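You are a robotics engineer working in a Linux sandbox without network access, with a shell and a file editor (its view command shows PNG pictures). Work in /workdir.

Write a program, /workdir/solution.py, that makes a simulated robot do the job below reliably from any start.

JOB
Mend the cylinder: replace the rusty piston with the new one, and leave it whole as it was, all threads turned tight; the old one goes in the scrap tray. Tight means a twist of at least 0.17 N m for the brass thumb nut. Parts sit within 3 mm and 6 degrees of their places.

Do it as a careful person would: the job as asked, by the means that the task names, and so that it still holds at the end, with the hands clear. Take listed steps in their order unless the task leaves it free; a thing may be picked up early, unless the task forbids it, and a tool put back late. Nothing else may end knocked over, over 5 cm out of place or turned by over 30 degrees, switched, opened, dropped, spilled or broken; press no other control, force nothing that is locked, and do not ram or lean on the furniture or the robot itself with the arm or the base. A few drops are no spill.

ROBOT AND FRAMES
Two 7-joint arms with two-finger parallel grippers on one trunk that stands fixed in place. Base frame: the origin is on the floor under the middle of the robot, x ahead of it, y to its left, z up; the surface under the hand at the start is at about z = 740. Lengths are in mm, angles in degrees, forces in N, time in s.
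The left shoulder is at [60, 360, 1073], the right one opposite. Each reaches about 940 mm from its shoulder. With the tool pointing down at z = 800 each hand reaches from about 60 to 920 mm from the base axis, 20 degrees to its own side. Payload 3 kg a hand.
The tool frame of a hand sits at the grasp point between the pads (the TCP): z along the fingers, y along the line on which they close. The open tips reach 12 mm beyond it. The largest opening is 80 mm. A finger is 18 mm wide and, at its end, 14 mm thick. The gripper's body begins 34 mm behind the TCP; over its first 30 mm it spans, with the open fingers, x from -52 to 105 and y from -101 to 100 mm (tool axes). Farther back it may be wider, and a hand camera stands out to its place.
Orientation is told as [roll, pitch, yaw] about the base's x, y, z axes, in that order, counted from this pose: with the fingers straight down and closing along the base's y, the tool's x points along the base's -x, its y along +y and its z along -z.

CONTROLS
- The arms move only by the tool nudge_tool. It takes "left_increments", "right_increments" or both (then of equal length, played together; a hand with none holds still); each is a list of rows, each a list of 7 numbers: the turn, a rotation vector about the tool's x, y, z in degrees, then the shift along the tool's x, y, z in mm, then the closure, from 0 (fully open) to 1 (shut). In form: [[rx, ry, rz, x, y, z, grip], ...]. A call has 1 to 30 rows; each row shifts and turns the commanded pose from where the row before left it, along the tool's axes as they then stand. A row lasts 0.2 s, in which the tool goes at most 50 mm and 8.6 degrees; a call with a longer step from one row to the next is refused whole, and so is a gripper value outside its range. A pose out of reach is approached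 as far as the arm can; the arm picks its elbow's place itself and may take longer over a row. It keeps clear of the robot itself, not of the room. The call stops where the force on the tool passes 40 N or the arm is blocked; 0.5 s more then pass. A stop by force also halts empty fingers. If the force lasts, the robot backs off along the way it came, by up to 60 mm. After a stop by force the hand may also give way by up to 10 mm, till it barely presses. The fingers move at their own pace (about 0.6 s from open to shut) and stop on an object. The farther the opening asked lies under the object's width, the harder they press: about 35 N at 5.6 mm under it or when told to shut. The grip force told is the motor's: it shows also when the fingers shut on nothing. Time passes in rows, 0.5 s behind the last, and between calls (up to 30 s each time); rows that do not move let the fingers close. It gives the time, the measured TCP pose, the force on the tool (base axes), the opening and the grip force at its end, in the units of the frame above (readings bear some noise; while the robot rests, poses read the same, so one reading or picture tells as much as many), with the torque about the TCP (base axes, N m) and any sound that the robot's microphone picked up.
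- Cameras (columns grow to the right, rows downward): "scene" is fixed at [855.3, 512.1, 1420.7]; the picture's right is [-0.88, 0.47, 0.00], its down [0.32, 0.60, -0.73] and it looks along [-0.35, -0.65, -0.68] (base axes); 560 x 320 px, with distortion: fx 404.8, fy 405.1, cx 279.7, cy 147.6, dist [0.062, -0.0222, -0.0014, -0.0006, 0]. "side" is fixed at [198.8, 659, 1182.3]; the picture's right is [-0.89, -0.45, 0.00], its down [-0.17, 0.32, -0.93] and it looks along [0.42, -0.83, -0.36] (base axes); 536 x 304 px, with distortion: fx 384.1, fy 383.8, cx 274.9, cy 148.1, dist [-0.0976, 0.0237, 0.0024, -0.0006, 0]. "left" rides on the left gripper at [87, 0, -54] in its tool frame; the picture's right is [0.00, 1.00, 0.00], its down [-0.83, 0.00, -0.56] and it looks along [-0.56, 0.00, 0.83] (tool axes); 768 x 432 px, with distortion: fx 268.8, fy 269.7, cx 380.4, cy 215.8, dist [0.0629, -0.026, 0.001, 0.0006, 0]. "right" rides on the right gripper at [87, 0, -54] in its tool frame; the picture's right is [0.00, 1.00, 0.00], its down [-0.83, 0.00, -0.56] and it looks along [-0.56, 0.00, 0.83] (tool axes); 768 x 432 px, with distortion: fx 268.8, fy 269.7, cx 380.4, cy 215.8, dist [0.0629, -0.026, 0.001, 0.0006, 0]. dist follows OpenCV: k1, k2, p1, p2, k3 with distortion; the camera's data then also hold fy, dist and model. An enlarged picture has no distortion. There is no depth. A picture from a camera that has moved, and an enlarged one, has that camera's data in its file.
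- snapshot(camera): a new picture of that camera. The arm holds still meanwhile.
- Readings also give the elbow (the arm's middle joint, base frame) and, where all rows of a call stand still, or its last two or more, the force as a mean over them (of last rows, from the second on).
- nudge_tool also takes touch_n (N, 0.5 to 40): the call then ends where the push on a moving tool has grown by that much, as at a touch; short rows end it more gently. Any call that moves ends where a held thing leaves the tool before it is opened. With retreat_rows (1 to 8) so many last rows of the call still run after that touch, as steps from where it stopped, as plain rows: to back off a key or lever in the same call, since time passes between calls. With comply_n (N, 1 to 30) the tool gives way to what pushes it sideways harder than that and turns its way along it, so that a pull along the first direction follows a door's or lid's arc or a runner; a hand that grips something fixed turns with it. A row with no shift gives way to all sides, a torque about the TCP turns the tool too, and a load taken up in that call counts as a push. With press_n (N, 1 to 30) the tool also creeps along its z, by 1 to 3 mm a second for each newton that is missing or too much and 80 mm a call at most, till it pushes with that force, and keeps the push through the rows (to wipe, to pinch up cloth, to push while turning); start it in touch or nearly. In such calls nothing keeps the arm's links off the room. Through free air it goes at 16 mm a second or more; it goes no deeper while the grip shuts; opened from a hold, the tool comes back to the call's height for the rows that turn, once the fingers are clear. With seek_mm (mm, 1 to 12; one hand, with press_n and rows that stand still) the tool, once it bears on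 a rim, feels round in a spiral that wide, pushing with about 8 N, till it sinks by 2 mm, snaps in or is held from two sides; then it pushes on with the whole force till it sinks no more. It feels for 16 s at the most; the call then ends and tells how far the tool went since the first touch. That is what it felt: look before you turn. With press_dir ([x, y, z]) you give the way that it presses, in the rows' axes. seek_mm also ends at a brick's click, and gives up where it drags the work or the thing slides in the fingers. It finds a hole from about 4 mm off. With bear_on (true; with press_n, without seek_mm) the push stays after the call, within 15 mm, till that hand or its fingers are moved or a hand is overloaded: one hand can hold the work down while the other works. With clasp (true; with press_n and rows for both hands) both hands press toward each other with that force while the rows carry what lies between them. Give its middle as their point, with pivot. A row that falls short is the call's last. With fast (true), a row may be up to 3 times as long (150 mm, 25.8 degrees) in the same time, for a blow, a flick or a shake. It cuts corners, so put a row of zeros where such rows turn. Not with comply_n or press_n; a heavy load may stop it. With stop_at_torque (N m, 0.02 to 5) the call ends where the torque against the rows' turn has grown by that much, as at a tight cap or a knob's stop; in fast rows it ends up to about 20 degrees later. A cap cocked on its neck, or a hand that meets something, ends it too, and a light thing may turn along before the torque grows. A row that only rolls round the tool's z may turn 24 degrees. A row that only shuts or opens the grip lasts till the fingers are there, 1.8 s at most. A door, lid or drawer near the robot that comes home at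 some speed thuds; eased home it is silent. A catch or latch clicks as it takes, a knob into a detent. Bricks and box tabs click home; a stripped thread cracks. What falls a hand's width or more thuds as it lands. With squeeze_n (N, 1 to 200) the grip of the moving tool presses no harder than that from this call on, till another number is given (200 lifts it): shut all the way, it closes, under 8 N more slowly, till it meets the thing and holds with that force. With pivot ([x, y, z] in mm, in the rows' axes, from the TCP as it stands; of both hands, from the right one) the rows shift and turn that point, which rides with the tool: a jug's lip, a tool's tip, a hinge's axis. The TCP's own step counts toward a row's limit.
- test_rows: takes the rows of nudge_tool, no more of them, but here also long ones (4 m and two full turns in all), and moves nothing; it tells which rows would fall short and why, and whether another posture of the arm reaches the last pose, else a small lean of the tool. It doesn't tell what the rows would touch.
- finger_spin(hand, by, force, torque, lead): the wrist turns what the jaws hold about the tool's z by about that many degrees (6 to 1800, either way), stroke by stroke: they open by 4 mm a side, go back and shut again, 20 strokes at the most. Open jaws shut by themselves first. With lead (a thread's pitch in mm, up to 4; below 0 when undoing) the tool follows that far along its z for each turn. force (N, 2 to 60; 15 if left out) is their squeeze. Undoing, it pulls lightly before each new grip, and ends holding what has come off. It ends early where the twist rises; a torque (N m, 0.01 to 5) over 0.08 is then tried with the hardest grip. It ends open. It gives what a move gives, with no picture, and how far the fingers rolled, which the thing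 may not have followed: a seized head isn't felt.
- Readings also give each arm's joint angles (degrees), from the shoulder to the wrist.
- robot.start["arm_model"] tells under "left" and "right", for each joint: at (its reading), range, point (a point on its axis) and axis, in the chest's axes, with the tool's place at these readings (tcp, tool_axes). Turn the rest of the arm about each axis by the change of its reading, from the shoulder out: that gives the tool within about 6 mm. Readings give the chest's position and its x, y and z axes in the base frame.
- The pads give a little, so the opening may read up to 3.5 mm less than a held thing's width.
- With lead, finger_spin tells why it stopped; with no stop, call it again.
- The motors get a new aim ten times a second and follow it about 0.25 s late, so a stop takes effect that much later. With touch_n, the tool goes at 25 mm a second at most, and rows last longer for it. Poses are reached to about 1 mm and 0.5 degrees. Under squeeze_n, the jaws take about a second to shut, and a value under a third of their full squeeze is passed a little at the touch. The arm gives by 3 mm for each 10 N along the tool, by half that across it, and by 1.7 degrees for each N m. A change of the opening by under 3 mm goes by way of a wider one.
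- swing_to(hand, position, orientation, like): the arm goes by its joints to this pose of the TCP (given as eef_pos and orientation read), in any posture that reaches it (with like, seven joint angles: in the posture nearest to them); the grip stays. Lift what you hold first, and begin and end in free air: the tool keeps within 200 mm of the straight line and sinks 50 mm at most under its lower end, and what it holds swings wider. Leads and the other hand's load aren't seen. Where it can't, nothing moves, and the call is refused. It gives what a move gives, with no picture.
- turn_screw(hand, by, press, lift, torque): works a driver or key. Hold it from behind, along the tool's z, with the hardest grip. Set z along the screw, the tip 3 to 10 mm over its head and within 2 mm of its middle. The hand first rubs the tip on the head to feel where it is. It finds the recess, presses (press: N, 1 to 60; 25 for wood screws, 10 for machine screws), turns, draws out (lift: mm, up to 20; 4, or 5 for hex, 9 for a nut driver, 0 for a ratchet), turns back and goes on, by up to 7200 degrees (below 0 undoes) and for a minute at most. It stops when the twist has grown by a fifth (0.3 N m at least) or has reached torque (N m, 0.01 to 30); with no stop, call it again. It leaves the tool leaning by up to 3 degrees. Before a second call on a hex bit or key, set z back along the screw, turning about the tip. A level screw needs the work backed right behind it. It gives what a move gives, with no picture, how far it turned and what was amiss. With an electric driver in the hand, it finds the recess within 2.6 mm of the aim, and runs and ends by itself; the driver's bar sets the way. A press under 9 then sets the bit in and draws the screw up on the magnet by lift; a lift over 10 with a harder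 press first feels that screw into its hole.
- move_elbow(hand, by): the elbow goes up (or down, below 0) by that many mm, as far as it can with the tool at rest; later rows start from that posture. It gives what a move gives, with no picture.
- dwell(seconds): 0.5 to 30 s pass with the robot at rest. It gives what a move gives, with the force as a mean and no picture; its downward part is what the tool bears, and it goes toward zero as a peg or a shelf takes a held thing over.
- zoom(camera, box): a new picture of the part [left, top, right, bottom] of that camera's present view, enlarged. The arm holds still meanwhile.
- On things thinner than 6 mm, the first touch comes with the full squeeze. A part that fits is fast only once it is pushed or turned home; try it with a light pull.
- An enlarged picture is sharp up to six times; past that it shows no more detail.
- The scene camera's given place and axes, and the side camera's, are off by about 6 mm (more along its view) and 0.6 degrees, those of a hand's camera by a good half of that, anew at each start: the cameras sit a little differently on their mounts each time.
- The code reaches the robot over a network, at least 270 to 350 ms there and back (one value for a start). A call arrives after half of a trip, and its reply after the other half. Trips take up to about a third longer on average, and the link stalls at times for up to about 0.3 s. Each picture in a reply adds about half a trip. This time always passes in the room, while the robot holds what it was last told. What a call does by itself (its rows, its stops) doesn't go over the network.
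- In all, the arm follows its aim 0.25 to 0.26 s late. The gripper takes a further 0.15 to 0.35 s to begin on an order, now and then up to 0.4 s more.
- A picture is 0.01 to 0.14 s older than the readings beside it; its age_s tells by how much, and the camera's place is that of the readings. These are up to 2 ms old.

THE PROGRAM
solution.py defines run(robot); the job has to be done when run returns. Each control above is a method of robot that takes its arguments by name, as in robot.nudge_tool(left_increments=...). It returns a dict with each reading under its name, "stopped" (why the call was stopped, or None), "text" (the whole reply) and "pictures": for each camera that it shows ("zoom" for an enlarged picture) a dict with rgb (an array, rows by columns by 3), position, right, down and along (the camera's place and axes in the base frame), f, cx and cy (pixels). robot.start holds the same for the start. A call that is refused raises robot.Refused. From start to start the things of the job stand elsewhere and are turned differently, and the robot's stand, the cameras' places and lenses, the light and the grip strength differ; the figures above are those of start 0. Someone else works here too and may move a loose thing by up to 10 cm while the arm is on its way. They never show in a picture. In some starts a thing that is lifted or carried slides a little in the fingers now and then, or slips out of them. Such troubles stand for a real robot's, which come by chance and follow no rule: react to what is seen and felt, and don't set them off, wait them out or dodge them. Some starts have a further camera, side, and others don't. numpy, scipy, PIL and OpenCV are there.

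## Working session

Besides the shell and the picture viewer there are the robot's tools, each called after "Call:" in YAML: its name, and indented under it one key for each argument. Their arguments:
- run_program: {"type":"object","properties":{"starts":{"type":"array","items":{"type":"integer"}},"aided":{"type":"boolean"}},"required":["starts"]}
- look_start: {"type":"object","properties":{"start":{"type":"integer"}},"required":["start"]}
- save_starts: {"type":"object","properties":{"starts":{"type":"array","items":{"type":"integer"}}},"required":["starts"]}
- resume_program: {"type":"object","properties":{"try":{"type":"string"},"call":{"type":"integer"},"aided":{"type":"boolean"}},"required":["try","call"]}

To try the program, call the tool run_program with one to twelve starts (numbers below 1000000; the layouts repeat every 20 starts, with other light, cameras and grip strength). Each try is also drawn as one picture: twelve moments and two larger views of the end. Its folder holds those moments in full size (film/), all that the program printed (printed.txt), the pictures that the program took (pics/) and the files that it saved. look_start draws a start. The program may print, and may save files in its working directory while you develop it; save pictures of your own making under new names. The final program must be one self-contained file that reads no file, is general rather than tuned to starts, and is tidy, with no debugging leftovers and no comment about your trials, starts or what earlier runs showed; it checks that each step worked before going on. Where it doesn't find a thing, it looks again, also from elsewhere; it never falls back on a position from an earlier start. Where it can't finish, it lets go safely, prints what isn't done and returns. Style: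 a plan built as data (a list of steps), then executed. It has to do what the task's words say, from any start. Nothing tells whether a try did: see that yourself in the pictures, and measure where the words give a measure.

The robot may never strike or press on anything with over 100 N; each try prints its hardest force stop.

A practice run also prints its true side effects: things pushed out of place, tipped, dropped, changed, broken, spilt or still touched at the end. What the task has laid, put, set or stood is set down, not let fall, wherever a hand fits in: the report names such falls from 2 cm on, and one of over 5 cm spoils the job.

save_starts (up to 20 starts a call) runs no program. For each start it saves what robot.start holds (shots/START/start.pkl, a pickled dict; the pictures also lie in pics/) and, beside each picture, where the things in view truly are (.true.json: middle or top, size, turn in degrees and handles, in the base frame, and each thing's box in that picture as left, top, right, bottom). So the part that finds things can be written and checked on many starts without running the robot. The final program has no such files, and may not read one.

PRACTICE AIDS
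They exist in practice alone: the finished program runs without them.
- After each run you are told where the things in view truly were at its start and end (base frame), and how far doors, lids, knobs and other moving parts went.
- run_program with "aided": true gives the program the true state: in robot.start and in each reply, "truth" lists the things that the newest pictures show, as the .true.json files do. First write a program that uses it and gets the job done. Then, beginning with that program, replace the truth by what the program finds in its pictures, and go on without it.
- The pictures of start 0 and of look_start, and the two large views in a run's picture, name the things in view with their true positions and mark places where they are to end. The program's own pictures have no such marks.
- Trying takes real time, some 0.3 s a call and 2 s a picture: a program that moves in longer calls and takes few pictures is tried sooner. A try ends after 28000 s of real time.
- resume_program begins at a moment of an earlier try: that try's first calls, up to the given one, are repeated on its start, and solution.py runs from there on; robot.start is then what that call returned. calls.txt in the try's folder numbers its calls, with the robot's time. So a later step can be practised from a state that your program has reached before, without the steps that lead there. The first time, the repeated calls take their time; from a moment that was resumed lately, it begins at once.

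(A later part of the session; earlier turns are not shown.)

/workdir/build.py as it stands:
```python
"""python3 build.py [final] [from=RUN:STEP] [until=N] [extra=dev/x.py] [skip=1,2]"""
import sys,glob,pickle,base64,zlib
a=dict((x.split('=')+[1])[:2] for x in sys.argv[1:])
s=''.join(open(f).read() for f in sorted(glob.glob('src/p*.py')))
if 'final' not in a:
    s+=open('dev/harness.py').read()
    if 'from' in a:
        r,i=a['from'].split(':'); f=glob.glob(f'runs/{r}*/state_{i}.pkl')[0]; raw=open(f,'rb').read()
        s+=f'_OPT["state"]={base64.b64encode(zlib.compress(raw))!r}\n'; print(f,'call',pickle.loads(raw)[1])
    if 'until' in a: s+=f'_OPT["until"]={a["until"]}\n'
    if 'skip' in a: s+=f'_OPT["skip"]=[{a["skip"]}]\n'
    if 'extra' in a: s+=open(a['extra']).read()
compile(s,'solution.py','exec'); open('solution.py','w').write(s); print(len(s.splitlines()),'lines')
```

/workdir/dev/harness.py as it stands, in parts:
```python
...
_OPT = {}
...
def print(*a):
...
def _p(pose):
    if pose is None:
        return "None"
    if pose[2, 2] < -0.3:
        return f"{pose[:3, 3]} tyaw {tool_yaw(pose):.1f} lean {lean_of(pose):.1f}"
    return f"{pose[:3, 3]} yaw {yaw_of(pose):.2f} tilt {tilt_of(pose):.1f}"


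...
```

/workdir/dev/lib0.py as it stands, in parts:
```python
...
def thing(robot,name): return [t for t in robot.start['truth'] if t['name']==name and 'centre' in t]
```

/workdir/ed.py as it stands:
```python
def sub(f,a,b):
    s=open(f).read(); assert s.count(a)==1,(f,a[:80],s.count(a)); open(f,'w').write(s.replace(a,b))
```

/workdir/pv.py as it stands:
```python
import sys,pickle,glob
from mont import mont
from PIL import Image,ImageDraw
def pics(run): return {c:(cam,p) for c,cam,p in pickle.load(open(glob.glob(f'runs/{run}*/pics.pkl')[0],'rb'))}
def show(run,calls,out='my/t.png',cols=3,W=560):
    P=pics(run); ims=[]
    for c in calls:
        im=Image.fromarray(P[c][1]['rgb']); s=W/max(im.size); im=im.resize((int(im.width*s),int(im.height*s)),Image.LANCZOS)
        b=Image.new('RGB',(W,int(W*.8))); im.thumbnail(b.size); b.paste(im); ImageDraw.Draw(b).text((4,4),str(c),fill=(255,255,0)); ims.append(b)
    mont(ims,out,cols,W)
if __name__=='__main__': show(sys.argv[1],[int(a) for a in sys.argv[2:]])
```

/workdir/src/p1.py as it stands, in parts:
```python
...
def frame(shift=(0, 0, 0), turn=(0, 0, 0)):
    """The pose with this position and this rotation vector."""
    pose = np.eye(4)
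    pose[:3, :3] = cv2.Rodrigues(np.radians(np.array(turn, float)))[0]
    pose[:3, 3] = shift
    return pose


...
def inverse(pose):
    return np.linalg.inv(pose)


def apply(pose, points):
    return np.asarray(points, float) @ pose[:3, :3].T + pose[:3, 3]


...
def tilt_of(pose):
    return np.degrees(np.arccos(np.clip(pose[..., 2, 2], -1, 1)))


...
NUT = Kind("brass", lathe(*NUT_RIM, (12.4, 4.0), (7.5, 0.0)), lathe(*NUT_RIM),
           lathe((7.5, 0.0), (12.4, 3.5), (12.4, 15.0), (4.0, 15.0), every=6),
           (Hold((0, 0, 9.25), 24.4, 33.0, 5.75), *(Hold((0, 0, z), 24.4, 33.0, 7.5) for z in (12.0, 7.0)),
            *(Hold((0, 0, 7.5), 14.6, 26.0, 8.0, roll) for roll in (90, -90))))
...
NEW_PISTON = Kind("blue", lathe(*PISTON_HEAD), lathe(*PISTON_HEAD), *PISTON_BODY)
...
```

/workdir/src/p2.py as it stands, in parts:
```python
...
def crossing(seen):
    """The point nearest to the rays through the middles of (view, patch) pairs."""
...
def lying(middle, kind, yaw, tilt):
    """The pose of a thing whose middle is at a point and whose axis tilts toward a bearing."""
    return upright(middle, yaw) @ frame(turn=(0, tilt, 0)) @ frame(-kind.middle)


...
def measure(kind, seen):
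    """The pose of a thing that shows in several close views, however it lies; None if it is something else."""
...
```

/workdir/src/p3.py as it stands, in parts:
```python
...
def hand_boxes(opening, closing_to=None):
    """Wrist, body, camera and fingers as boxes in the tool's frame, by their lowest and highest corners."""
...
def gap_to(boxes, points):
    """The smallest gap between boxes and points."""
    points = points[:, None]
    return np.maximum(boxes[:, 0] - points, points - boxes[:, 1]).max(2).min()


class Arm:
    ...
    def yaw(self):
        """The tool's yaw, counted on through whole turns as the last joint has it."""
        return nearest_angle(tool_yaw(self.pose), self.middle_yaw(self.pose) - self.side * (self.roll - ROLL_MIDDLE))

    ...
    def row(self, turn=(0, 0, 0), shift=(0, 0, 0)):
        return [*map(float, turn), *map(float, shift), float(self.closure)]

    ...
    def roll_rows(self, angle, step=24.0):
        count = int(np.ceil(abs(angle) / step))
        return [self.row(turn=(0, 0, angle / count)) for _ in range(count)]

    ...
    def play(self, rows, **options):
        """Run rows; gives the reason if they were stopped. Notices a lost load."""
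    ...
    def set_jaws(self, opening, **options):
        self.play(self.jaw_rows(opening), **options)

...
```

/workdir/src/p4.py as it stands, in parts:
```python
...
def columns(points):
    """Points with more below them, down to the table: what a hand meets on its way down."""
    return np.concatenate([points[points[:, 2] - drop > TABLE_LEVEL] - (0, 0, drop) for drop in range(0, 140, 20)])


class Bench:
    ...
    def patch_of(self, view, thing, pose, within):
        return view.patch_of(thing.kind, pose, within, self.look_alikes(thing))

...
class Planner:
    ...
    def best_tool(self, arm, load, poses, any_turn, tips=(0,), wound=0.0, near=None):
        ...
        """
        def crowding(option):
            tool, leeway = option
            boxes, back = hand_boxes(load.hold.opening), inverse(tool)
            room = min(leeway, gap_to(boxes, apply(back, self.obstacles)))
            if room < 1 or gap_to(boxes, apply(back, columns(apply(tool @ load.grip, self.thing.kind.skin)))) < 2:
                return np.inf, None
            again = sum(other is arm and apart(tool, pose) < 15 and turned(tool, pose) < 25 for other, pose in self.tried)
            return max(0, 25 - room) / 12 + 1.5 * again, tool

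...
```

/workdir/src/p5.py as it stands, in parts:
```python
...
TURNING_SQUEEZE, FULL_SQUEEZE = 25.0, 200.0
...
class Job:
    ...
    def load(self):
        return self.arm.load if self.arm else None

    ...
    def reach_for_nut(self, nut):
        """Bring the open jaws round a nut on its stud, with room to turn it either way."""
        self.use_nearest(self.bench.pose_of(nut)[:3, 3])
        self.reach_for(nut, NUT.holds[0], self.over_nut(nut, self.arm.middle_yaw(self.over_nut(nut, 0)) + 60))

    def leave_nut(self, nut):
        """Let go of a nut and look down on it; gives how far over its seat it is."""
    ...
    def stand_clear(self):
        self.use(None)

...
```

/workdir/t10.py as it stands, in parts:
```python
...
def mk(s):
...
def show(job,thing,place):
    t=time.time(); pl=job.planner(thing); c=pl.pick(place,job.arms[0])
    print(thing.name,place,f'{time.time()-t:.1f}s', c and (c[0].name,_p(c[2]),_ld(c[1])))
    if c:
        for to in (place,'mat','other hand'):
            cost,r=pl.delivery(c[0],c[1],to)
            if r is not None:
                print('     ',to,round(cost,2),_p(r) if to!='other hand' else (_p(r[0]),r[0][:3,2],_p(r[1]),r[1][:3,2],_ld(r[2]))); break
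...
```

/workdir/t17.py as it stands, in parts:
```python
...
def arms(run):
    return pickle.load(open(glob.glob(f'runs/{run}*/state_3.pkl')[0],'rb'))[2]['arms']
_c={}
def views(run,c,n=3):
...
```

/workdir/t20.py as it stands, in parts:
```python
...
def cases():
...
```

```bash
cd /workdir; python3 build.py; time python3 t10.py; cat t17.py
```

```text
1905 lines
== 0
first nut mat 0.9s ('left', '[524.64  75.33 869.08] tyaw -70.0 lean 0.0', 'hold (0, 0, 9.25) short 5.75 exact True grip turn [0. 0. 0.]')
      mat 1.23 [500. 210. 767.] tyaw -45.0 lean 0.0
second nut mat 0.8s ('left', '[509.36 -11.33 869.08] tyaw -85.0 lean 0.0', 'hold (0, 0, 9.25) short 5.75 exact True grip turn [0. 0. 0.]')
      mat 0.6 [ 480. -150.  767.] tyaw -90.0 lean 0.0
cover mat 0.2s ('left', '[517.  32. 849.] tyaw -100.0 lean 0.0', 'hold (0, 0, 13.0) short 8.0 exact True grip turn [0. 0. 0.]')
      mat 0.5 [580. 310. 773.] tyaw -45.0 lean 0.0
rusty piston tray 0.9s ('right', '[517.  32. 858.] tyaw 80.0 lean 0.0', 'hold (0, 0, 72.0) short 0.0 exact True grip turn [0. 0. 0.]')
      tray 0.03 [ 628. -216.  828.] tyaw 63.0 lean 0.0
new piston cylinder 0.2s ('left', '[601. 180. 824.] tyaw -75.0 lean 0.0', 'hold (0, 0, 72.0) short 0.0 exact True grip turn [0. 0. 0.]')
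      cylinder 1.12 [517.  32. 858.] tyaw -85.0 lean 0.0
new piston cylinder 67.5s ('left', '[ 562.92 -100.    792.3 ] tyaw -90.0 lean 8.0', 'hold (0, 0, 8.5) short 21.0 exact False grip turn [  15.7   119.27 -119.27]')
      other hand 10.59 ('[ 640.   30. 1050.] tyaw -150.0 lean 53.4', array([ 0. , -0.8, -0.6]), '[ 671.75  -19.67 1081.59] tyaw 44.8 lean 54.7', array([-0.21,  0.79, -0.58]), 'hold (0, 0, 72.0) short 0.0 exact False grip turn [ 0. 24.  0.]')
new piston cylinder 91.5s ('right', '[ 560.   -100.03  772.5 ] tyaw 90.0 lean 2.0', 'hold (0, 0, 8.5) short 1.0 exact False grip turn [  0. 100.   0.]')
      other hand 4.04 ('[ 640.   30. 1050.] tyaw 90.0 lean 50.0', array([ 0.  ,  0.77, -0.64]), '[ 640.     79.41 1090.17] tyaw -45.0 lean 50.0', array([-0.  , -0.77, -0.64]), 'hold (0, 0, 72.0) short 0.0 exact False grip turn [0. 0. 0.]')
new piston cylinder 56.8s ('left', '[ 558.54 -104.41  791.98] tyaw -69.3 lean 12.8', 'hold (0, 0, 8.5) short 21.0 exact False grip turn [-83.72  39.04  39.04]')
      other hand 5.74 ('[ 640.   30. 1050.] tyaw 0.0 lean 51.0', array([ 0.  , -0.78, -0.63]), '[ 640.    -26.3  1086.11] tyaw 84.6 lean 51.0', array([ 0.02,  0.78, -0.63]), 'hold (0, 0, 72.0) short 0.0 exact False grip turn [ 0. 12.  0.]')
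rusty piston tray 7.2s ('left', '[ 537.3  -117.32  790.86] tyaw -60.7 lean 12.8', 'hold (0, 0, 8.5) short 21.0 exact False grip turn [   5.45 -124.72  124.72]')
      tray 3.34 [ 622.45 -179.74  796.18] tyaw -177.0 lean 10.0
cover cylinder 13.0s ('left', '[613. -50. 773.] tyaw -180.0 lean 0.0', 'hold (27, 0, 13.0) short 8.0 exact False grip turn [-180.   -0.    0.]')
      other hand 7.69 ('[ 640.  -30. 1050.] yaw 180.00 tilt 90.0', array([ 0., -1., -0.]), '[ 586.  -46. 1050.] yaw 180.00 tilt 90.0', array([0., 1., 0.]), 'hold (-27, 0, 13.0) short 8.0 exact False grip turn [0. 0. 0.]')
cover cylinder 0.2s ('left', '[640. -50. 773.] tyaw 0.0 lean 0.0', 'hold (0, 0, 13.0) short 8.0 exact True grip turn [0. 0. 0.]')
      cylinder 1.99 [517.  32. 849.] tyaw -100.0 lean 0.0
first nut cylinder 27.0s ('left', '[520.33 209.43 767.47] tyaw -60.0 lean 5.0', 'hold (0, 0, 7.0) short 7.5 exact False grip turn [  0. 175.   0.]')
      other hand 9.8 ('[ 520.  170. 1050.] yaw -105.00 tilt 92.5', array([ 0.  , -1.  , -0.04]), '[ 520.18  154.52 1050.  ] yaw -163.71 tilt 92.3', array([-0.02,  1.  , -0.04]), 'hold (0, 0, 9.25) short 5.75 exact False grip turn [0. 0. 0.]')
first nut cylinder 9.8s ('left', '[529.21 213.35 769.7 ] tyaw 20.0 lean 45.0', 'hold (0, 0, 12.0) short 7.5 exact False grip turn [ 0. 45.  0.]')
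      mat 7.2 [520.79 211.38 770.03] tyaw -120.0 lean 33.0
first nut cylinder 0.4s ('left', '[520. 210. 767.] tyaw -60.0 lean 0.0', 'hold (0, 0, 9.25) short 5.75 exact True grip turn [0. 0. 0.]')
      cylinder 1.85 [524.64  75.33 863.  ] tyaw 65.0 lean 0.0
second nut cylinder 24.4s ('left', '[ 500.  -150.   767.5] tyaw -90.0 lean 0.0', 'hold (0, 0, 7.0) short 7.5 exact False grip turn [  -0. -180.   -0.]')
      other hand 11.29 ('[ 460.  -90. 1050.] yaw 135.00 tilt 90.0', array([ 0., -1., -0.]), '[ 460.  -105.5 1050. ] yaw 135.00 tilt 90.0', array([ 0.,  1., -0.]), 'hold (0, 0, 9.25) short 5.75 exact False grip turn [0. 0. 0.]')
second nut cylinder 0.3s ('left', '[ 500. -150.  767.] tyaw 0.0 lean 0.0', 'hold (0, 0, 9.25) short 5.75 exact True grip turn [0. 0. 0.]')
      cylinder 1.88 [509.36 -11.33 863.  ] tyaw 65.0 lean 0.0
== 1
first nut mat 0.3s ('left', '[646.4   49.88 869.08] tyaw -80.0 lean 0.0', 'hold (0, 0, 9.25) short 5.75 exact True grip turn [0. 0. 0.]')
      mat 0.04 [600. 170. 767.] tyaw -60.0 lean 0.0
second nut mat 0.3s ('left', '[683.6  -29.88 869.08] tyaw -80.0 lean 0.0', 'hold (0, 0, 9.25) short 5.75 exact True grip turn [0. 0. 0.]')
      mat 0.62 [ 580. -150.  767.] tyaw -90.0 lean 0.0
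cover mat 0.1s ('left', '[665.  10. 849.] tyaw -65.0 lean 0.0', 'hold (0, 0, 13.0) short 8.0 exact True grip turn [0. 0. 0.]')
      mat 0.02 [720. 210. 773.] tyaw -60.0 lean 0.0
rusty piston tray 0.7s ('right', '[665.  10. 858.] tyaw 70.0 lean 0.0', 'hold (0, 0, 72.0) short 0.0 exact True grip turn [0. 0. 0.]')
      tray 0.04 [ 757. -242.  828.] tyaw 59.0 lean 0.0
new piston cylinder 0.3s ('left', '[843. 146. 824.] tyaw -15.0 lean 12.0', 'hold (0, 0, 72.0) short 0.0 exact True grip turn [ 0. 12.  0.]')
      cylinder 2.55 [665.  10. 858.] tyaw -65.0 lean 12.0
cover cylinder 0.2s ('left', '[720. 210. 773.] tyaw 0.0 lean 0.0', 'hold (0, 0, 13.0) short 8.0 exact True grip turn [0. 0. 0.]')
      cylinder 1.92 [665.  10. 849.] tyaw -65.0 lean 0.0
first nut cylinder 0.3s ('left', '[600. 170. 767.] tyaw -45.0 lean 0.0', 'hold (0, 0, 9.25) short 5.75 exact True grip turn [0. 0. 0.]')
      cylinder 1.84 [646.4   49.88 863.  ] tyaw 70.0 lean 0.0
second nut cylinder 0.3s ('left', '[ 600. -150.  767.] tyaw 15.0 lean 0.0', 'hold (0, 0, 9.25) short 5.75 exact True grip turn [0. 0. 0.]')
      cylinder 1.86 [683.6  -29.88 863.  ] tyaw 70.0 lean 0.0
== 15
first nut mat 0.3s ('left', '[520.6   81.19 869.08] tyaw -79.0 lean 0.0', 'hold (0, 0, 9.25) short 5.75 exact True grip turn [0. 0. 0.]')
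      mat 0.81 [540. 210. 767.] tyaw -60.0 lean 0.0
second nut mat 0.5s ('left', '[537.4   -5.19 869.08] tyaw -79.0 lean 0.0', 'hold (0, 0, 9.25) short 5.75 exact True grip turn [0. 0. 0.]')
      mat 0.55 [ 460. -130.  767.] tyaw -90.0 lean 0.0
cover mat 0.1s ('left', '[529.  38. 849.] tyaw -79.0 lean 0.0', 'hold (0, 0, 13.0) short 8.0 exact True grip turn [0. 0. 0.]')
      mat 0.01 [600. 230. 773.] tyaw -60.0 lean 0.0
rusty piston tray 0.6s ('right', '[529.  38. 858.] tyaw 86.0 lean 0.0', 'hold (0, 0, 72.0) short 0.0 exact True grip turn [0. 0. 0.]')
      tray 0.0 [ 588. -235.  828.] tyaw 58.0 lean 0.0
new piston cylinder 2.1s None
cover cylinder 0.2s ('left', '[600. 230. 773.] tyaw 0.0 lean 0.0', 'hold (0, 0, 13.0) short 8.0 exact True grip turn [0. 0. 0.]')
      cylinder 1.84 [529.  38. 849.] tyaw -79.0 lean 0.0
first nut cylinder 0.4s ('right', '[480. 210. 767.] tyaw -165.0 lean 0.0', 'hold (0, 0, 9.25) short 5.75 exact True grip turn [0. 0. 0.]')
      cylinder 1.86 [520.6   81.19 863.  ] tyaw -124.0 lean 0.0
second nut cylinder 0.3s ('left', '[ 460. -130.  767.] tyaw 15.0 lean 0.0', 'hold (0, 0, 9.25) short 5.75 exact True grip turn [0. 0. 0.]')
      cylinder 1.88 [537.4   -5.19 863.  ] tyaw 56.0 lean 0.0
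== 19
first nut mat 0.5s ('left', '[530.48 -98.2  869.08] tyaw -82.0 lean 0.0', 'hold (0, 0, 9.25) short 5.75 exact True grip turn [0. 0. 0.]')
      mat 0.02 [580.  30. 767.] tyaw -75.0 lean 0.0
second nut mat 0.5s ('left', '[ 497.52 -179.8   869.08] tyaw -97.0 lean 0.0', 'hold (0, 0, 9.25) short 5.75 exact True grip turn [0. 0. 0.]')
      mat 0.99 [460.  30. 767.] tyaw -90.0 lean 0.0
cover mat 0.1s ('left', '[ 514. -139.  849.] tyaw -112.0 lean 0.0', 'hold (0, 0, 13.0) short 8.0 exact True grip turn [0. 0. 0.]')
      mat 0.45 [480.  50. 773.] tyaw -60.0 lean 0.0
rusty piston tray 0.6s ('right', '[ 514. -139.  858.] tyaw 68.0 lean 0.0', 'hold (0, 0, 72.0) short 0.0 exact True grip turn [0. 0. 0.]')
      tray 0.01 [ 603. -332.  828.] tyaw 47.0 lean 0.0
new piston cylinder 2.8s None
cover cylinder 0.2s ('left', '[480.  90. 773.] tyaw 0.0 lean 0.0', 'hold (0, 0, 13.0) short 8.0 exact True grip turn [0. 0. 0.]')
      cylinder 1.99 [ 514. -139.  849.] tyaw -112.0 lean 0.0
first nut cylinder 0.3s ('left', '[580.  30. 767.] tyaw 30.0 lean 0.0', 'hold (0, 0, 9.25) short 5.75 exact True grip turn [0. 0. 0.]')
      cylinder 1.85 [530.48 -98.2  863.  ] tyaw 53.0 lean 0.0
second nut cylinder 0.2s ('left', '[ 440. -290.  767.] tyaw -75.0 lean 0.0', 'hold (0, 0, 9.25) short 5.75 exact True grip turn [0. 0. 0.]')
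      cylinder 1.87 [ 497.52 -179.8   863.  ] tyaw 53.0 lean 0.0
import pickle,glob,sys,numpy as np,cv2
from pv import pics
from PIL import Image
exec(''.join(open(f).read() for f in sorted(glob.glob('src/p*.py'))))
np.set_printoptions(precision=2,suppress=True,linewidth=200)
import re
def arms(run):
    return pickle.load(open(glob.glob(f'runs/{run}*/state_3.pkl')[0],'rb'))[2]['arms']
_c={}
def views(run,c,n=3):
    if run not in _c: _c[run]=pics(run),arms(run)
    P,A=_c[run]; out=[]
    for k in [k for k in sorted(P) if k<=c][-n:]:
        cam,p=P[k]
        w=[j for j in sorted(P) if j<k and P[j][0]==cam and P[j][1]['rgb'].shape[1]==768 and 'dist' in P[j][1] and np.any(P[j][1]['dist'])]
        g=white_balance(P[w[-1]][1],A[cam]['gains'])
        v=View(p,g,A[cam]['correction']); v.rgb=p['rgb']; v.truth=p.get('truth'); out.append(v)
    return out
CASES=[('015_start71',79),('014_start46',473),('014_start52',305),('014_start43',77),('014_start55',431),('015_start71',115),('014_start55',523),('014_start46',558)]
if __name__=='__main__':
    rows=[]
    for run,c in CASES:
        row=[]
        for v in views(run,c):
            h,w=v.rgb.shape[:2]; s=slice(h//2-110,h//2+130),slice(w//2-110,w//2+130)
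            y=np.clip(v.yellow*400,0,255).astype(np.uint8); m=v.mask('brass')*255
            row+= [v.rgb[s], np.dstack([m,y,y//2])[s]]
        rows.append(np.hstack(row))
    Image.fromarray(np.vstack(rows)).resize((1200,1600)).save('my/t.png')
    v=views('015_start71',115)[-1]; h,w=v.rgb.shape[:2]
    print(v.rgb[h//2+10,w//2-50:w//2+60:12],v.yellow[h//2+10,w//2-50:w//2+60:12],v.warm[h//2+10,w//2-50:w//2+60:12])
real	5m29.854s
user	4m40.140s
sys	0m0.660s
```

```bash
cd /workdir; for r in 012_start35 012_start39 014_start55; do echo == $r; grep -n "new piston" runs/$r/log.txt | grep -v take_in | cut -c1-260 | head -14; tail -3 runs/$r/printed.txt; ls runs/$r | tr '\n' ' '; done
```

```text
== 012_start35
6:     TRUTH new piston (751.0, 163.0, 778.0) 62 22.0
49:STEP 2 at call 24: find the new piston
57:     candidates: new piston  
60:     candidates: new piston [717. 169. 762.] 
69:     settle: new piston fitted False proud 0.0 [710.16 170.04 756.83] yaw -9.10 tilt 63.8 
270:STEP 7 at call 161: fit the new piston
275:     pick: new piston -> cylinder: left [716.89 167.49 766.38] tyaw -3.2 lean 15.1 hold (0, 0, 8.5) short 6.0 exact False grip turn [ 0. 70.  0.] (11.1s)
286:Setback while trying to fit the new piston: the new piston slipped out of the fingers.
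291:     TRUTH new piston (740.0, 120.0, 753.0) 101 53.0
296:     candidates: new piston  
299:     candidates: new piston [719. 150. 760.] 
308:     settle: new piston fitted False proud 0.0 [714.09 157.98 762.45] yaw -56.81 tilt 100.1 
309:     pick: new piston -> cylinder: None (1.4s)
310:Setback while trying to fit the new piston: no hand can get at the new piston.
Setback while trying to fit the new piston: no hand can get at the new piston.
Setback while trying to fit the new piston: no hand can get at the new piston.
Not done from fit the new piston
calls.txt film film.png log.txt pics pics.pkl printed.txt solution.py state_0.pkl state_1.pkl state_2.pkl state_3.pkl state_4.pkl state_5.pkl state_6.pkl state_7.pkl == 012_start39
6:     TRUTH new piston (753.0, -40.0, 778.0) 63 -121.0
49:STEP 2 at call 24: find the new piston
57:     candidates: new piston  
60:     candidates: new piston [719. -43. 762.] 
69:     settle: new piston fitted False proud 0.0 [710.44 -42.71 756.53] yaw 4.25 tilt 69.5 
251:STEP 7 at call 146: fit the new piston
256:     pick: new piston -> cylinder: right [718.2  -42.13 760.48] tyaw 4.3 lean 10.5 hold (0, 0, 8.5) short 1.0 exact False grip turn [ 0. 80.  0.] (20.1s)
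286:     TRUTH new piston (439.0, -269.0, 799.0) 0 -41.0
291:     candidates: new piston  
294:     candidates: new piston [ 438. -269.  761.] 
303:     settle: new piston fitted False proud 0.0 [ 438.44 -268.7   752.  ] yaw 0.00 tilt 0.0 
304:     pick: new piston -> cylinder: left [ 438.44 -268.7   824.  ] tyaw 15.0 lean 0.0 hold (0, 0, 72.0) short 0.0 exact True grip turn [0. 0. 0.] 
314:     TRUTH new piston (439.0, -268.0, 805.0) 0 -41.0
320:     TRUTH new piston (514.0, -139.0, 944.0) 0 -123.0
Setback while trying to screw on the first nut: the first nut slipped out of the fingers.
FINISHED at call 395
calls.txt film film.png log.txt pics pics.pkl printed.txt solution.py state_0.pkl state_1.pkl state_10.pkl state_11.pkl state_12.pkl state_13.pkl state_14.pkl state_15.pkl state_2.pkl state_3.pkl state_4.pkl state_5.pkl state_6.pkl state_7.pkl state_8.pkl state_9.pkl == 014_start55
6:     TRUTH new piston (751.0, 164.0, 778.0) 62 22.0
49:STEP 2 at call 24: find the new piston
57:     candidates: new piston  
60:     candidates: new piston [717. 169. 761.] 
69:     settle: new piston fitted False proud 0.0 [710.72 170.72 757.31] yaw -9.76 tilt 59.5 
288:STEP 7 at call 168: fit the new piston
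293:     pick: new piston -> cylinder: left [716.71 168.21 767.35] tyaw -3.3 lean 17.1 hold (0, 0, 8.5) short 6.0 exact False grip turn [ 0. 70.  0.] (40.8s)
320:DROP new piston at [-147.  121.   57.]
321:Setback while trying to fit the new piston: the new piston slipped out of the fingers.
326:     TRUTH new piston (499.0, -99.0, 773.0) 88 -76.0
332:     candidates: new piston  
335:     candidates: new piston [ 466. -117.  772.] 
344:     settle: new piston fitted False proud 0.0 [ 457.93 -120.43  771.86] yaw 26.48 tilt 89.8 
345:FOUND #208 new piston at [-129.   56.   21.] tilt 88 seen 90 off [ 1.  -0.5 -1. ]
FOUND #712 second nut at [181.  31.   7.] tilt 180 seen 0 off [ 0.3 -0.1 -2.9]
Setback while trying to fit second nut again 0: no hand can bring the second nut to the cylinder.
Not done from fit second nut again 0
calls.txt film film.png log.txt pics pics.pkl printed.txt solution.py state_0.pkl state_1.pkl state_10.pkl state_11.pkl state_12.pkl state_13.pkl state_14.pkl state_2.pkl state_3.pkl state_4.pkl state_5.pkl state_6.pkl state_7.pkl state_8.pkl state_9.pkl 
```

```bash
cd /workdir; cat > t22.py <<'EOF'
# planner on saved states
from t10 import *
import glob,sys,cProfile,pstats
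def st(run,i):
    s=int(run.split('start')[1])%20
    job=mk(s); d=pickle.load(open(f'runs/{run}/state_{i}.pkl','rb'))[2]
    job.bench.__dict__.update({k:v for k,v in d['bench'].items() if k in job.bench.__dict__})
    for n,t in d['things'].items(): job.bench.things[n].__dict__.update(t)
    return job
if __name__=='__main__':
    for run in ('012_start35','012_start39','014_start55'):
        job=st(run,7); b=job.bench; p=b.things['new piston']
        print(run,_p(p.pose),'leaflet',_p(b.leaflet),'mat',_p(b.mat),b.mat_half)
        show(job,p,'cylinder')
    job=mk(0); b=job.bench; p=b.things['new piston']
    p.pose=lying((560,-100,752+19.5),NEW_PISTON,90,98)
    cProfile.run("show(job,p,'cylinder')",'/tmp/prof'); pstats.Stats('/tmp/prof').sort_stats('cumtime').print_stats(14)
EOF
time python3 t22.py; nproc
```

```text
2Traceback (most recent call last):
  File "/workdir/t22.py", line 13, in <module>
    print(run,_p(p.pose),'leaflet',_p(b.leaflet),'mat',_p(b.mat),b.mat_half)
              ^^
NameError: name '_p' is not defined. Did you mean: 'np'?

real	0m3.017s
user	0m1.409s
sys	0m0.240s
```

```bash
cd /workdir; sed -i 's/^from t10 import \*/from t10 import *\nfrom t10 import _p,_ld/' t22.py; time python3 t22.py
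```

```text
012_start35 [710.16 170.04 756.83] yaw -9.10 tilt 63.8 leaflet None mat [533.94  16.6  752.  ] yaw -1.77 tilt 0.0 [158.23 397.11]
new piston cylinder 2.1s None
012_start39 [710.44 -42.71 756.53] yaw 4.25 tilt 69.5 leaflet None mat [533.24 -85.54 752.  ] yaw 1.53 tilt 0.0 [158.44 396.29]
new piston cylinder 2.2s None
014_start55 [710.72 170.72 757.31] yaw -9.76 tilt 59.5 leaflet [781.87  25.63 740.  ] yaw 8.98 tilt 0.0 mat [534.25  16.78 752.  ] yaw -1.66 tilt 0.0 [158.51 397.51]
new piston cylinder 49.8s ('left', '[716.71 168.21 767.35] tyaw -3.3 lean 17.1', 'hold (0, 0, 8.5) short 6.0 exact False grip turn [ 0. 70.  0.]')
      other hand 4.06 ('[ 440.  -70. 1050.] tyaw -90.0 lean 35.0', array([ 0.  , -0.57, -0.82]), '[ 440.   -109.86 1097.1 ] tyaw 90.0 lean 35.0', array([ 0.  ,  0.57, -0.82]), 'hold (0, 0, 72.0) short 0.0 exact False grip turn [0. 0. 0.]')
new piston cylinder 136.8s ('right', '[ 560.   -100.03  772.5 ] tyaw 90.0 lean 2.0', 'hold (0, 0, 8.5) short 1.0 exact False grip turn [  0. 100.   0.]')
      other hand 4.13 ('[ 480. -110. 1050.] tyaw 90.0 lean 50.0', array([ 0.  ,  0.77, -0.64]), '[ 480.    -60.59 1090.17] tyaw -45.0 lean 50.0', array([-0.  , -0.77, -0.64]), 'hold (0, 0, 72.0) short 0.0 exact False grip turn [0. 0. 0.]')
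Tue Dec 22 04:26:22 2026    /tmp/prof

         3349138 function calls (3348365 primitive calls) in 137.229 seconds

   Ordered by: cumulative time
   List reduced from 223 to 14 due to restriction <14>

   ncalls  tottime  percall  cumtime  percall filename:lineno(function)
        1    0.000    0.000  137.229  137.229 {built-in method builtins.exec}
        1    0.000    0.000  137.228  137.228 <string>:1(<module>)
        1    0.000    0.000  137.228  137.228 /workdir/t10.py:18(show)
        1    0.001    0.001  136.771  136.771 <string>:1850(outer)
        1    0.018    0.018  136.768  136.768 <string>:1165(pick)
 1564/872    0.557    0.000  133.600    0.153 <string>:1064(cheapest)
     1548    0.600    0.000  131.575    0.085 <string>:1104(best_tool)
  695/647    0.015    0.000  126.350    0.195 <string>:1128(delivery)
      644    0.006    0.000  125.913    0.196 <string>:1179(<lambda>)
       11    0.293    0.027  122.151   11.105 <string>:1139(meeting)
    17870    1.191    0.000  119.701    0.007 <string>:1109(crowding)
    31015   47.909    0.002  106.323    0.003 <string>:610(gap_to)
   107469   58.774    0.001   58.774    0.001 {method 'reduce' of 'numpy.ufunc' objects}
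    32564    0.361    0.000   57.020    0.002 {method 'max' of 'numpy.ndarray' objects}


real	3m13.675s
user	2m54.884s
sys	0m0.239s
```

```bash
cd /workdir; cat > /tmp/e.py <<'EOF'
from ed import sub
sub('src/p3.py','''    points = points[:, None]
    return np.maximum(boxes[:, 0] - points, points - boxes[:, 1]).max(2).min()
''','''    middles, halves = boxes.mean(1).T[..., None], np.ptp(boxes, axis=1).T[..., None] / 2
    return (abs(np.ascontiguousarray(points.T)[:, None] - middles) - halves).max(0).min()
''')
sub('src/p4.py','''        def crowding(option):
            tool, leeway = option
            boxes, back = hand_boxes(load.hold.opening), inverse(tool)
            room = min(leeway, gap_to(boxes, apply(back, self.obstacles)))
            if room < 1 or gap_to(boxes, apply(back, columns(apply(tool @ load.grip, self.thing.kind.skin)))) < 2:
                return np.inf, None
''','''        boxes, passes = hand_boxes(load.hold.opening), {}   # whether the hand passes the thing itself, by its slant

        def crowding(option):
            tool, leeway = option
            back, slant = inverse(tool), tuple(tool[2].round(2))
            if slant not in passes:
                passes[slant] = gap_to(boxes, apply(back, columns(apply(tool @ load.grip, self.thing.kind.skin)))) > 2
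            room = passes[slant] and min(leeway, gap_to(boxes, apply(back, self.obstacles)))
            if room < 1:
                return np.inf, None
''')
EOF
python3 /tmp/e.py 2>&1 || PYTHONPATH=. python3 /tmp/e.py; python3 build.py; time python3 t22.py
```

```text
1909 lines
012_start35 [710.16 170.04 756.83] yaw -9.10 tilt 63.8 leaflet None mat [533.94  16.6  752.  ] yaw -1.77 tilt 0.0 [158.23 397.11]
new piston cylinder 2.1s None
012_start39 [710.44 -42.71 756.53] yaw 4.25 tilt 69.5 leaflet None mat [533.24 -85.54 752.  ] yaw 1.53 tilt 0.0 [158.44 396.29]
new piston cylinder 3.0s None
014_start55 [710.72 170.72 757.31] yaw -9.76 tilt 59.5 leaflet [781.87  25.63 740.  ] yaw 8.98 tilt 0.0 mat [534.25  16.78 752.  ] yaw -1.66 tilt 0.0 [158.51 397.51]
new piston cylinder 9.5s ('left', '[716.71 168.21 767.35] tyaw -3.3 lean 17.1', 'hold (0, 0, 8.5) short 6.0 exact False grip turn [ 0. 70.  0.]')
      other hand 4.06 ('[ 440.  -70. 1050.] tyaw -90.0 lean 35.0', array([ 0.  , -0.57, -0.82]), '[ 440.   -109.86 1097.1 ] tyaw 90.0 lean 35.0', array([ 0.  ,  0.57, -0.82]), 'hold (0, 0, 72.0) short 0.0 exact False grip turn [0. 0. 0.]')
new piston cylinder 20.0s ('right', '[ 560.   -100.03  772.5 ] tyaw 90.0 lean 2.0', 'hold (0, 0, 8.5) short 1.0 exact False grip turn [  0. 100.   0.]')
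      other hand 4.13 ('[ 480. -110. 1050.] tyaw 90.0 lean 50.0', array([ 0.  ,  0.77, -0.64]), '[ 480.    -60.59 1090.17] tyaw -45.0 lean 50.0', array([-0.  , -0.77, -0.64]), 'hold (0, 0, 72.0) short 0.0 exact False grip turn [0. 0. 0.]')
Tue Dec 22 04:27:35 2026    /tmp/prof

         3062458 function calls (3061685 primitive calls) in 20.411 seconds

   Ordered by: cumulative time
   List reduced from 230 to 14 due to restriction <14>

   ncalls  tottime  percall  cumtime  percall filename:lineno(function)
        1    0.000    0.000   20.411   20.411 {built-in method builtins.exec}
        1    0.000    0.000   20.411   20.411 <string>:1(<module>)
        1    0.000    0.000   20.411   20.411 /workdir/t10.py:18(show)
        1    0.001    0.001   19.998   19.998 <string>:1854(outer)
        1    0.025    0.025   19.996   19.996 <string>:1169(pick)
 1564/872    0.165    0.000   15.820    0.018 <string>:1064(cheapest)
     1548    0.663    0.000   15.749    0.010 <string>:1104(best_tool)
  695/647    0.017    0.000   13.559    0.021 <string>:1132(delivery)
      644    0.006    0.000   13.166    0.020 <string>:1183(<lambda>)
       11    0.253    0.023    9.141    0.831 <string>:1143(meeting)
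     3660    0.344    0.000    9.132    0.002 <string>:706(strain)
     7320    1.763    0.000    6.373    0.001 <string>:674(forearm)
     3660    0.202    0.000    4.916    0.001 <string>:687(middle_yaw)
     1548    0.192    0.000    4.264    0.003 <string>:1035(leeway)


real	0m37.058s
user	0m31.967s
sys	0m0.220s
```

```bash
cd /workdir; cat > t23.py <<'EOF'
from t20 import *
done=set()
for run,c,p,t in cases():
    key=(run,tuple((p/4).round()))
    if key in done: continue
    done.add(key)
    vs=views(run,c); g=frame(p) if t<1 else frame(p-(0,0,9))
    seen=[(v,v.patch_of(NUT,g,20)) for v in vs]; seen=[s for s in seen if s[1]]
    if len(seen)<2: print(run,c,'few'); continue
    t0=time.time(); q=measure(NUT,seen); mid=crossing(seen)
    tr=[x for x in (vs[-1].truth or []) if 'nut' in x['name'] and 'centre' in x and np.linalg.norm(x['centre']-mid)<12]
    print(run[-2:],c,[(x['tilt']) for x in tr],None if q is None else (round(tilt_of(q)),[(apply(q,(0,0,7.5))-x['centre']).round(1).tolist() for x in tr]),f'{time.time()-t0:.1f}s',flush=True)
    _=[t for t in list(__import__('t17')._c) if t!=run and __import__('t17')._c.pop(t)]
EOF
time python3 t23.py | paste - - 
```

```text
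25 83 [0] (0, [[0.1, 0.1, 0.8]]) 0.2s	32 83 [0] (0, [[-0.1, -0.8, 1.1]]) 0.3s
32 270 [90] (87, [[0.5, -1.2, -0.1]]) 9.0s	32 307 [0] (0, [[0.1, -0.3, 2.1]]) 0.1s
39 244 [90] (87, [[1.0, -0.3, -0.8]]) 7.9s	39 280 [0] (0, [[-0.7, 0.2, 1.0]]) 0.1s
41 81 [0] (0, [[0.1, 0.5, 2.0]]) 0.3s	41 106 [0] (0, [[1.0, 0.3, 0.9]]) 0.2s
42 112 [0] (0, [[-0.0, -1.0, 0.9]]) 0.1s	43 77 [90] (93, [[-1.0, -0.5, -0.2]]) 9.7s
43 89 [90] (93, [[-1.1, -0.5, -0.5]]) 8.1s	44 80 [0] (0, [[-0.4, 0.2, 1.1]]) 0.3s
46 112 [0] (0, [[-0.2, 1.0, 1.6]]) 0.1s	46 256 [0] (0, [[0.0, 0.6, 1.5]]) 0.2s
46 277 [0] (0, [[0.2, 0.4, 1.4]]) 0.2s	46 298 [0] (0, [[0.4, 1.1, 1.4]]) 0.2s
46 390 [0] (0, [[-0.4, 0.2, 1.5]]) 0.2s	46 414 [0] (0, [[-0.4, 1.0, 1.5]]) 0.2s
46 435 [0] (0, [[-0.1, 0.3, 1.6]]) 0.2s	46 473 [180] (180, [[-0.1, 0.9, 0.8]]) 0.2s
46 497 [180] (180, [[-0.4, 0.2, 1.0]]) 0.2s	46 521 [180] (180, [[0.1, 0.6, 0.3]]) 0.1s
46 558 [180] (180, [[0.3, 0.2, 0.9]]) 0.2s	46 605 [180] (180, [[0.2, 0.1, 1.2]]) 0.2s
46 653 [180] (180, [[-0.6, 0.6, 1.4]]) 0.1s	46 676 [180] (180, [[-0.4, 0.3, 1.2]]) 0.2s
46 698 [180] (180, [[0.1, 0.2, 1.3]]) 0.2s	46 721 [180] (180, [[0.1, -0.0, 0.9]]) 0.2s
48 77 [0] (0, [[0.7, -0.2, 0.5]]) 0.1s	48 260 [0] (0, [[0.3, -0.1, 0.8]]) 0.2s
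49 113 [0] (0, [[-0.1, -0.1, 1.3]]) 0.1s	49 138 [0] (0, [[0.2, -0.2, 1.4]]) 0.2s
52 82 [0] (0, [[-0.0, 0.2, 1.3]]) 0.2s	52 131 [0] (0, [[-0.3, 0.2, 1.3]]) 0.2s
52 305 [180] (180, [[-0.0, 0.1, 1.7]]) 0.2s	52 321 [180] (180, [[-0.6, 0.2, 1.2]]) 0.2s
52 345 [180] (180, [[0.0, 0.2, 1.8]]) 0.2s	52 369 [180] (180, [[-0.7, -0.3, 1.7]]) 0.2s
52 394 [180] (180, [[-0.2, 0.4, 1.6]]) 0.2s	55 79 [0] (0, [[0.7, -0.7, 1.3]]) 0.2s
55 307 [0] (0, [[-0.0, -0.6, 1.2]]) 0.1s	55 331 [0] (0, [[0.4, -0.7, 1.0]]) 0.2s
55 346 [0] (0, [[0.8, -0.7, 0.9]]) 0.2s	55 405 [0] (0, [[0.2, 0.1, 1.7]]) 0.2s
55 431 [90] (85, [[-0.5, 0.4, 0.2]]) 9.8s	55 500 [90] (91, [[0.1, 0.4, 0.5]]) 10.3s
55 523 [180] (180, [[-0.2, -0.0, 1.3]]) 0.2s	55 546 [180] (180, [[-0.4, -0.3, 1.1]]) 0.1s
55 570 [180] (180, [[0.0, 0.3, 1.2]]) 0.1s	55 594 [180] (180, [[0.4, -0.4, 1.2]]) 0.1s
55 643 [180] (180, [[0.4, -0.0, 0.6]]) 0.1s	55 667 [180] (180, [[-0.2, 0.0, 0.6]]) 0.1s
55 712 [180] (180, [[0.4, -0.1, 0.7]]) 0.2s	71 79 [] (84, []) 6.6s
71 115 [] (0, []) 0.2s	71 158 [] (0, []) 0.2s
71 264 [] (0, []) 0.1s	
real	1m27.038s
user	1m12.804s
sys	0m2.284s
```

```bash
cd /workdir; cat > dev/e6.py <<'EOF'


def _after(job):
    for way, nuts in ((1, job.bench.nuts[:1]), (-1, job.bench.nuts[1:])) if job.arms[0].shoulder[0] * 1000 % 2 < 1 else ((-1, job.bench.nuts[:1]), (1, job.bench.nuts[1:])):
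        for nut in nuts:
            job.reach_for_nut(nut)
            arm = job.arm
            arm.set_jaws(0, squeeze_n=FULL_SQUEEZE)
            y0, out = arm.yaw(), []
            for i in range(9):
                arm.play(arm.roll_rows(1.0 * way, 1.0) + [arm.row()] * 2)
                out.append(f"{y0 - arm.yaw():.1f}:{arm.twist:.2f}")
            print("CURVE", nut.name, way, *out)
            job.leave_nut(nut)
    job.stand_clear()


_OPT["after"] = _after
EOF
python3 build.py extra=dev/e6.py
```

```text
1927 lines
```

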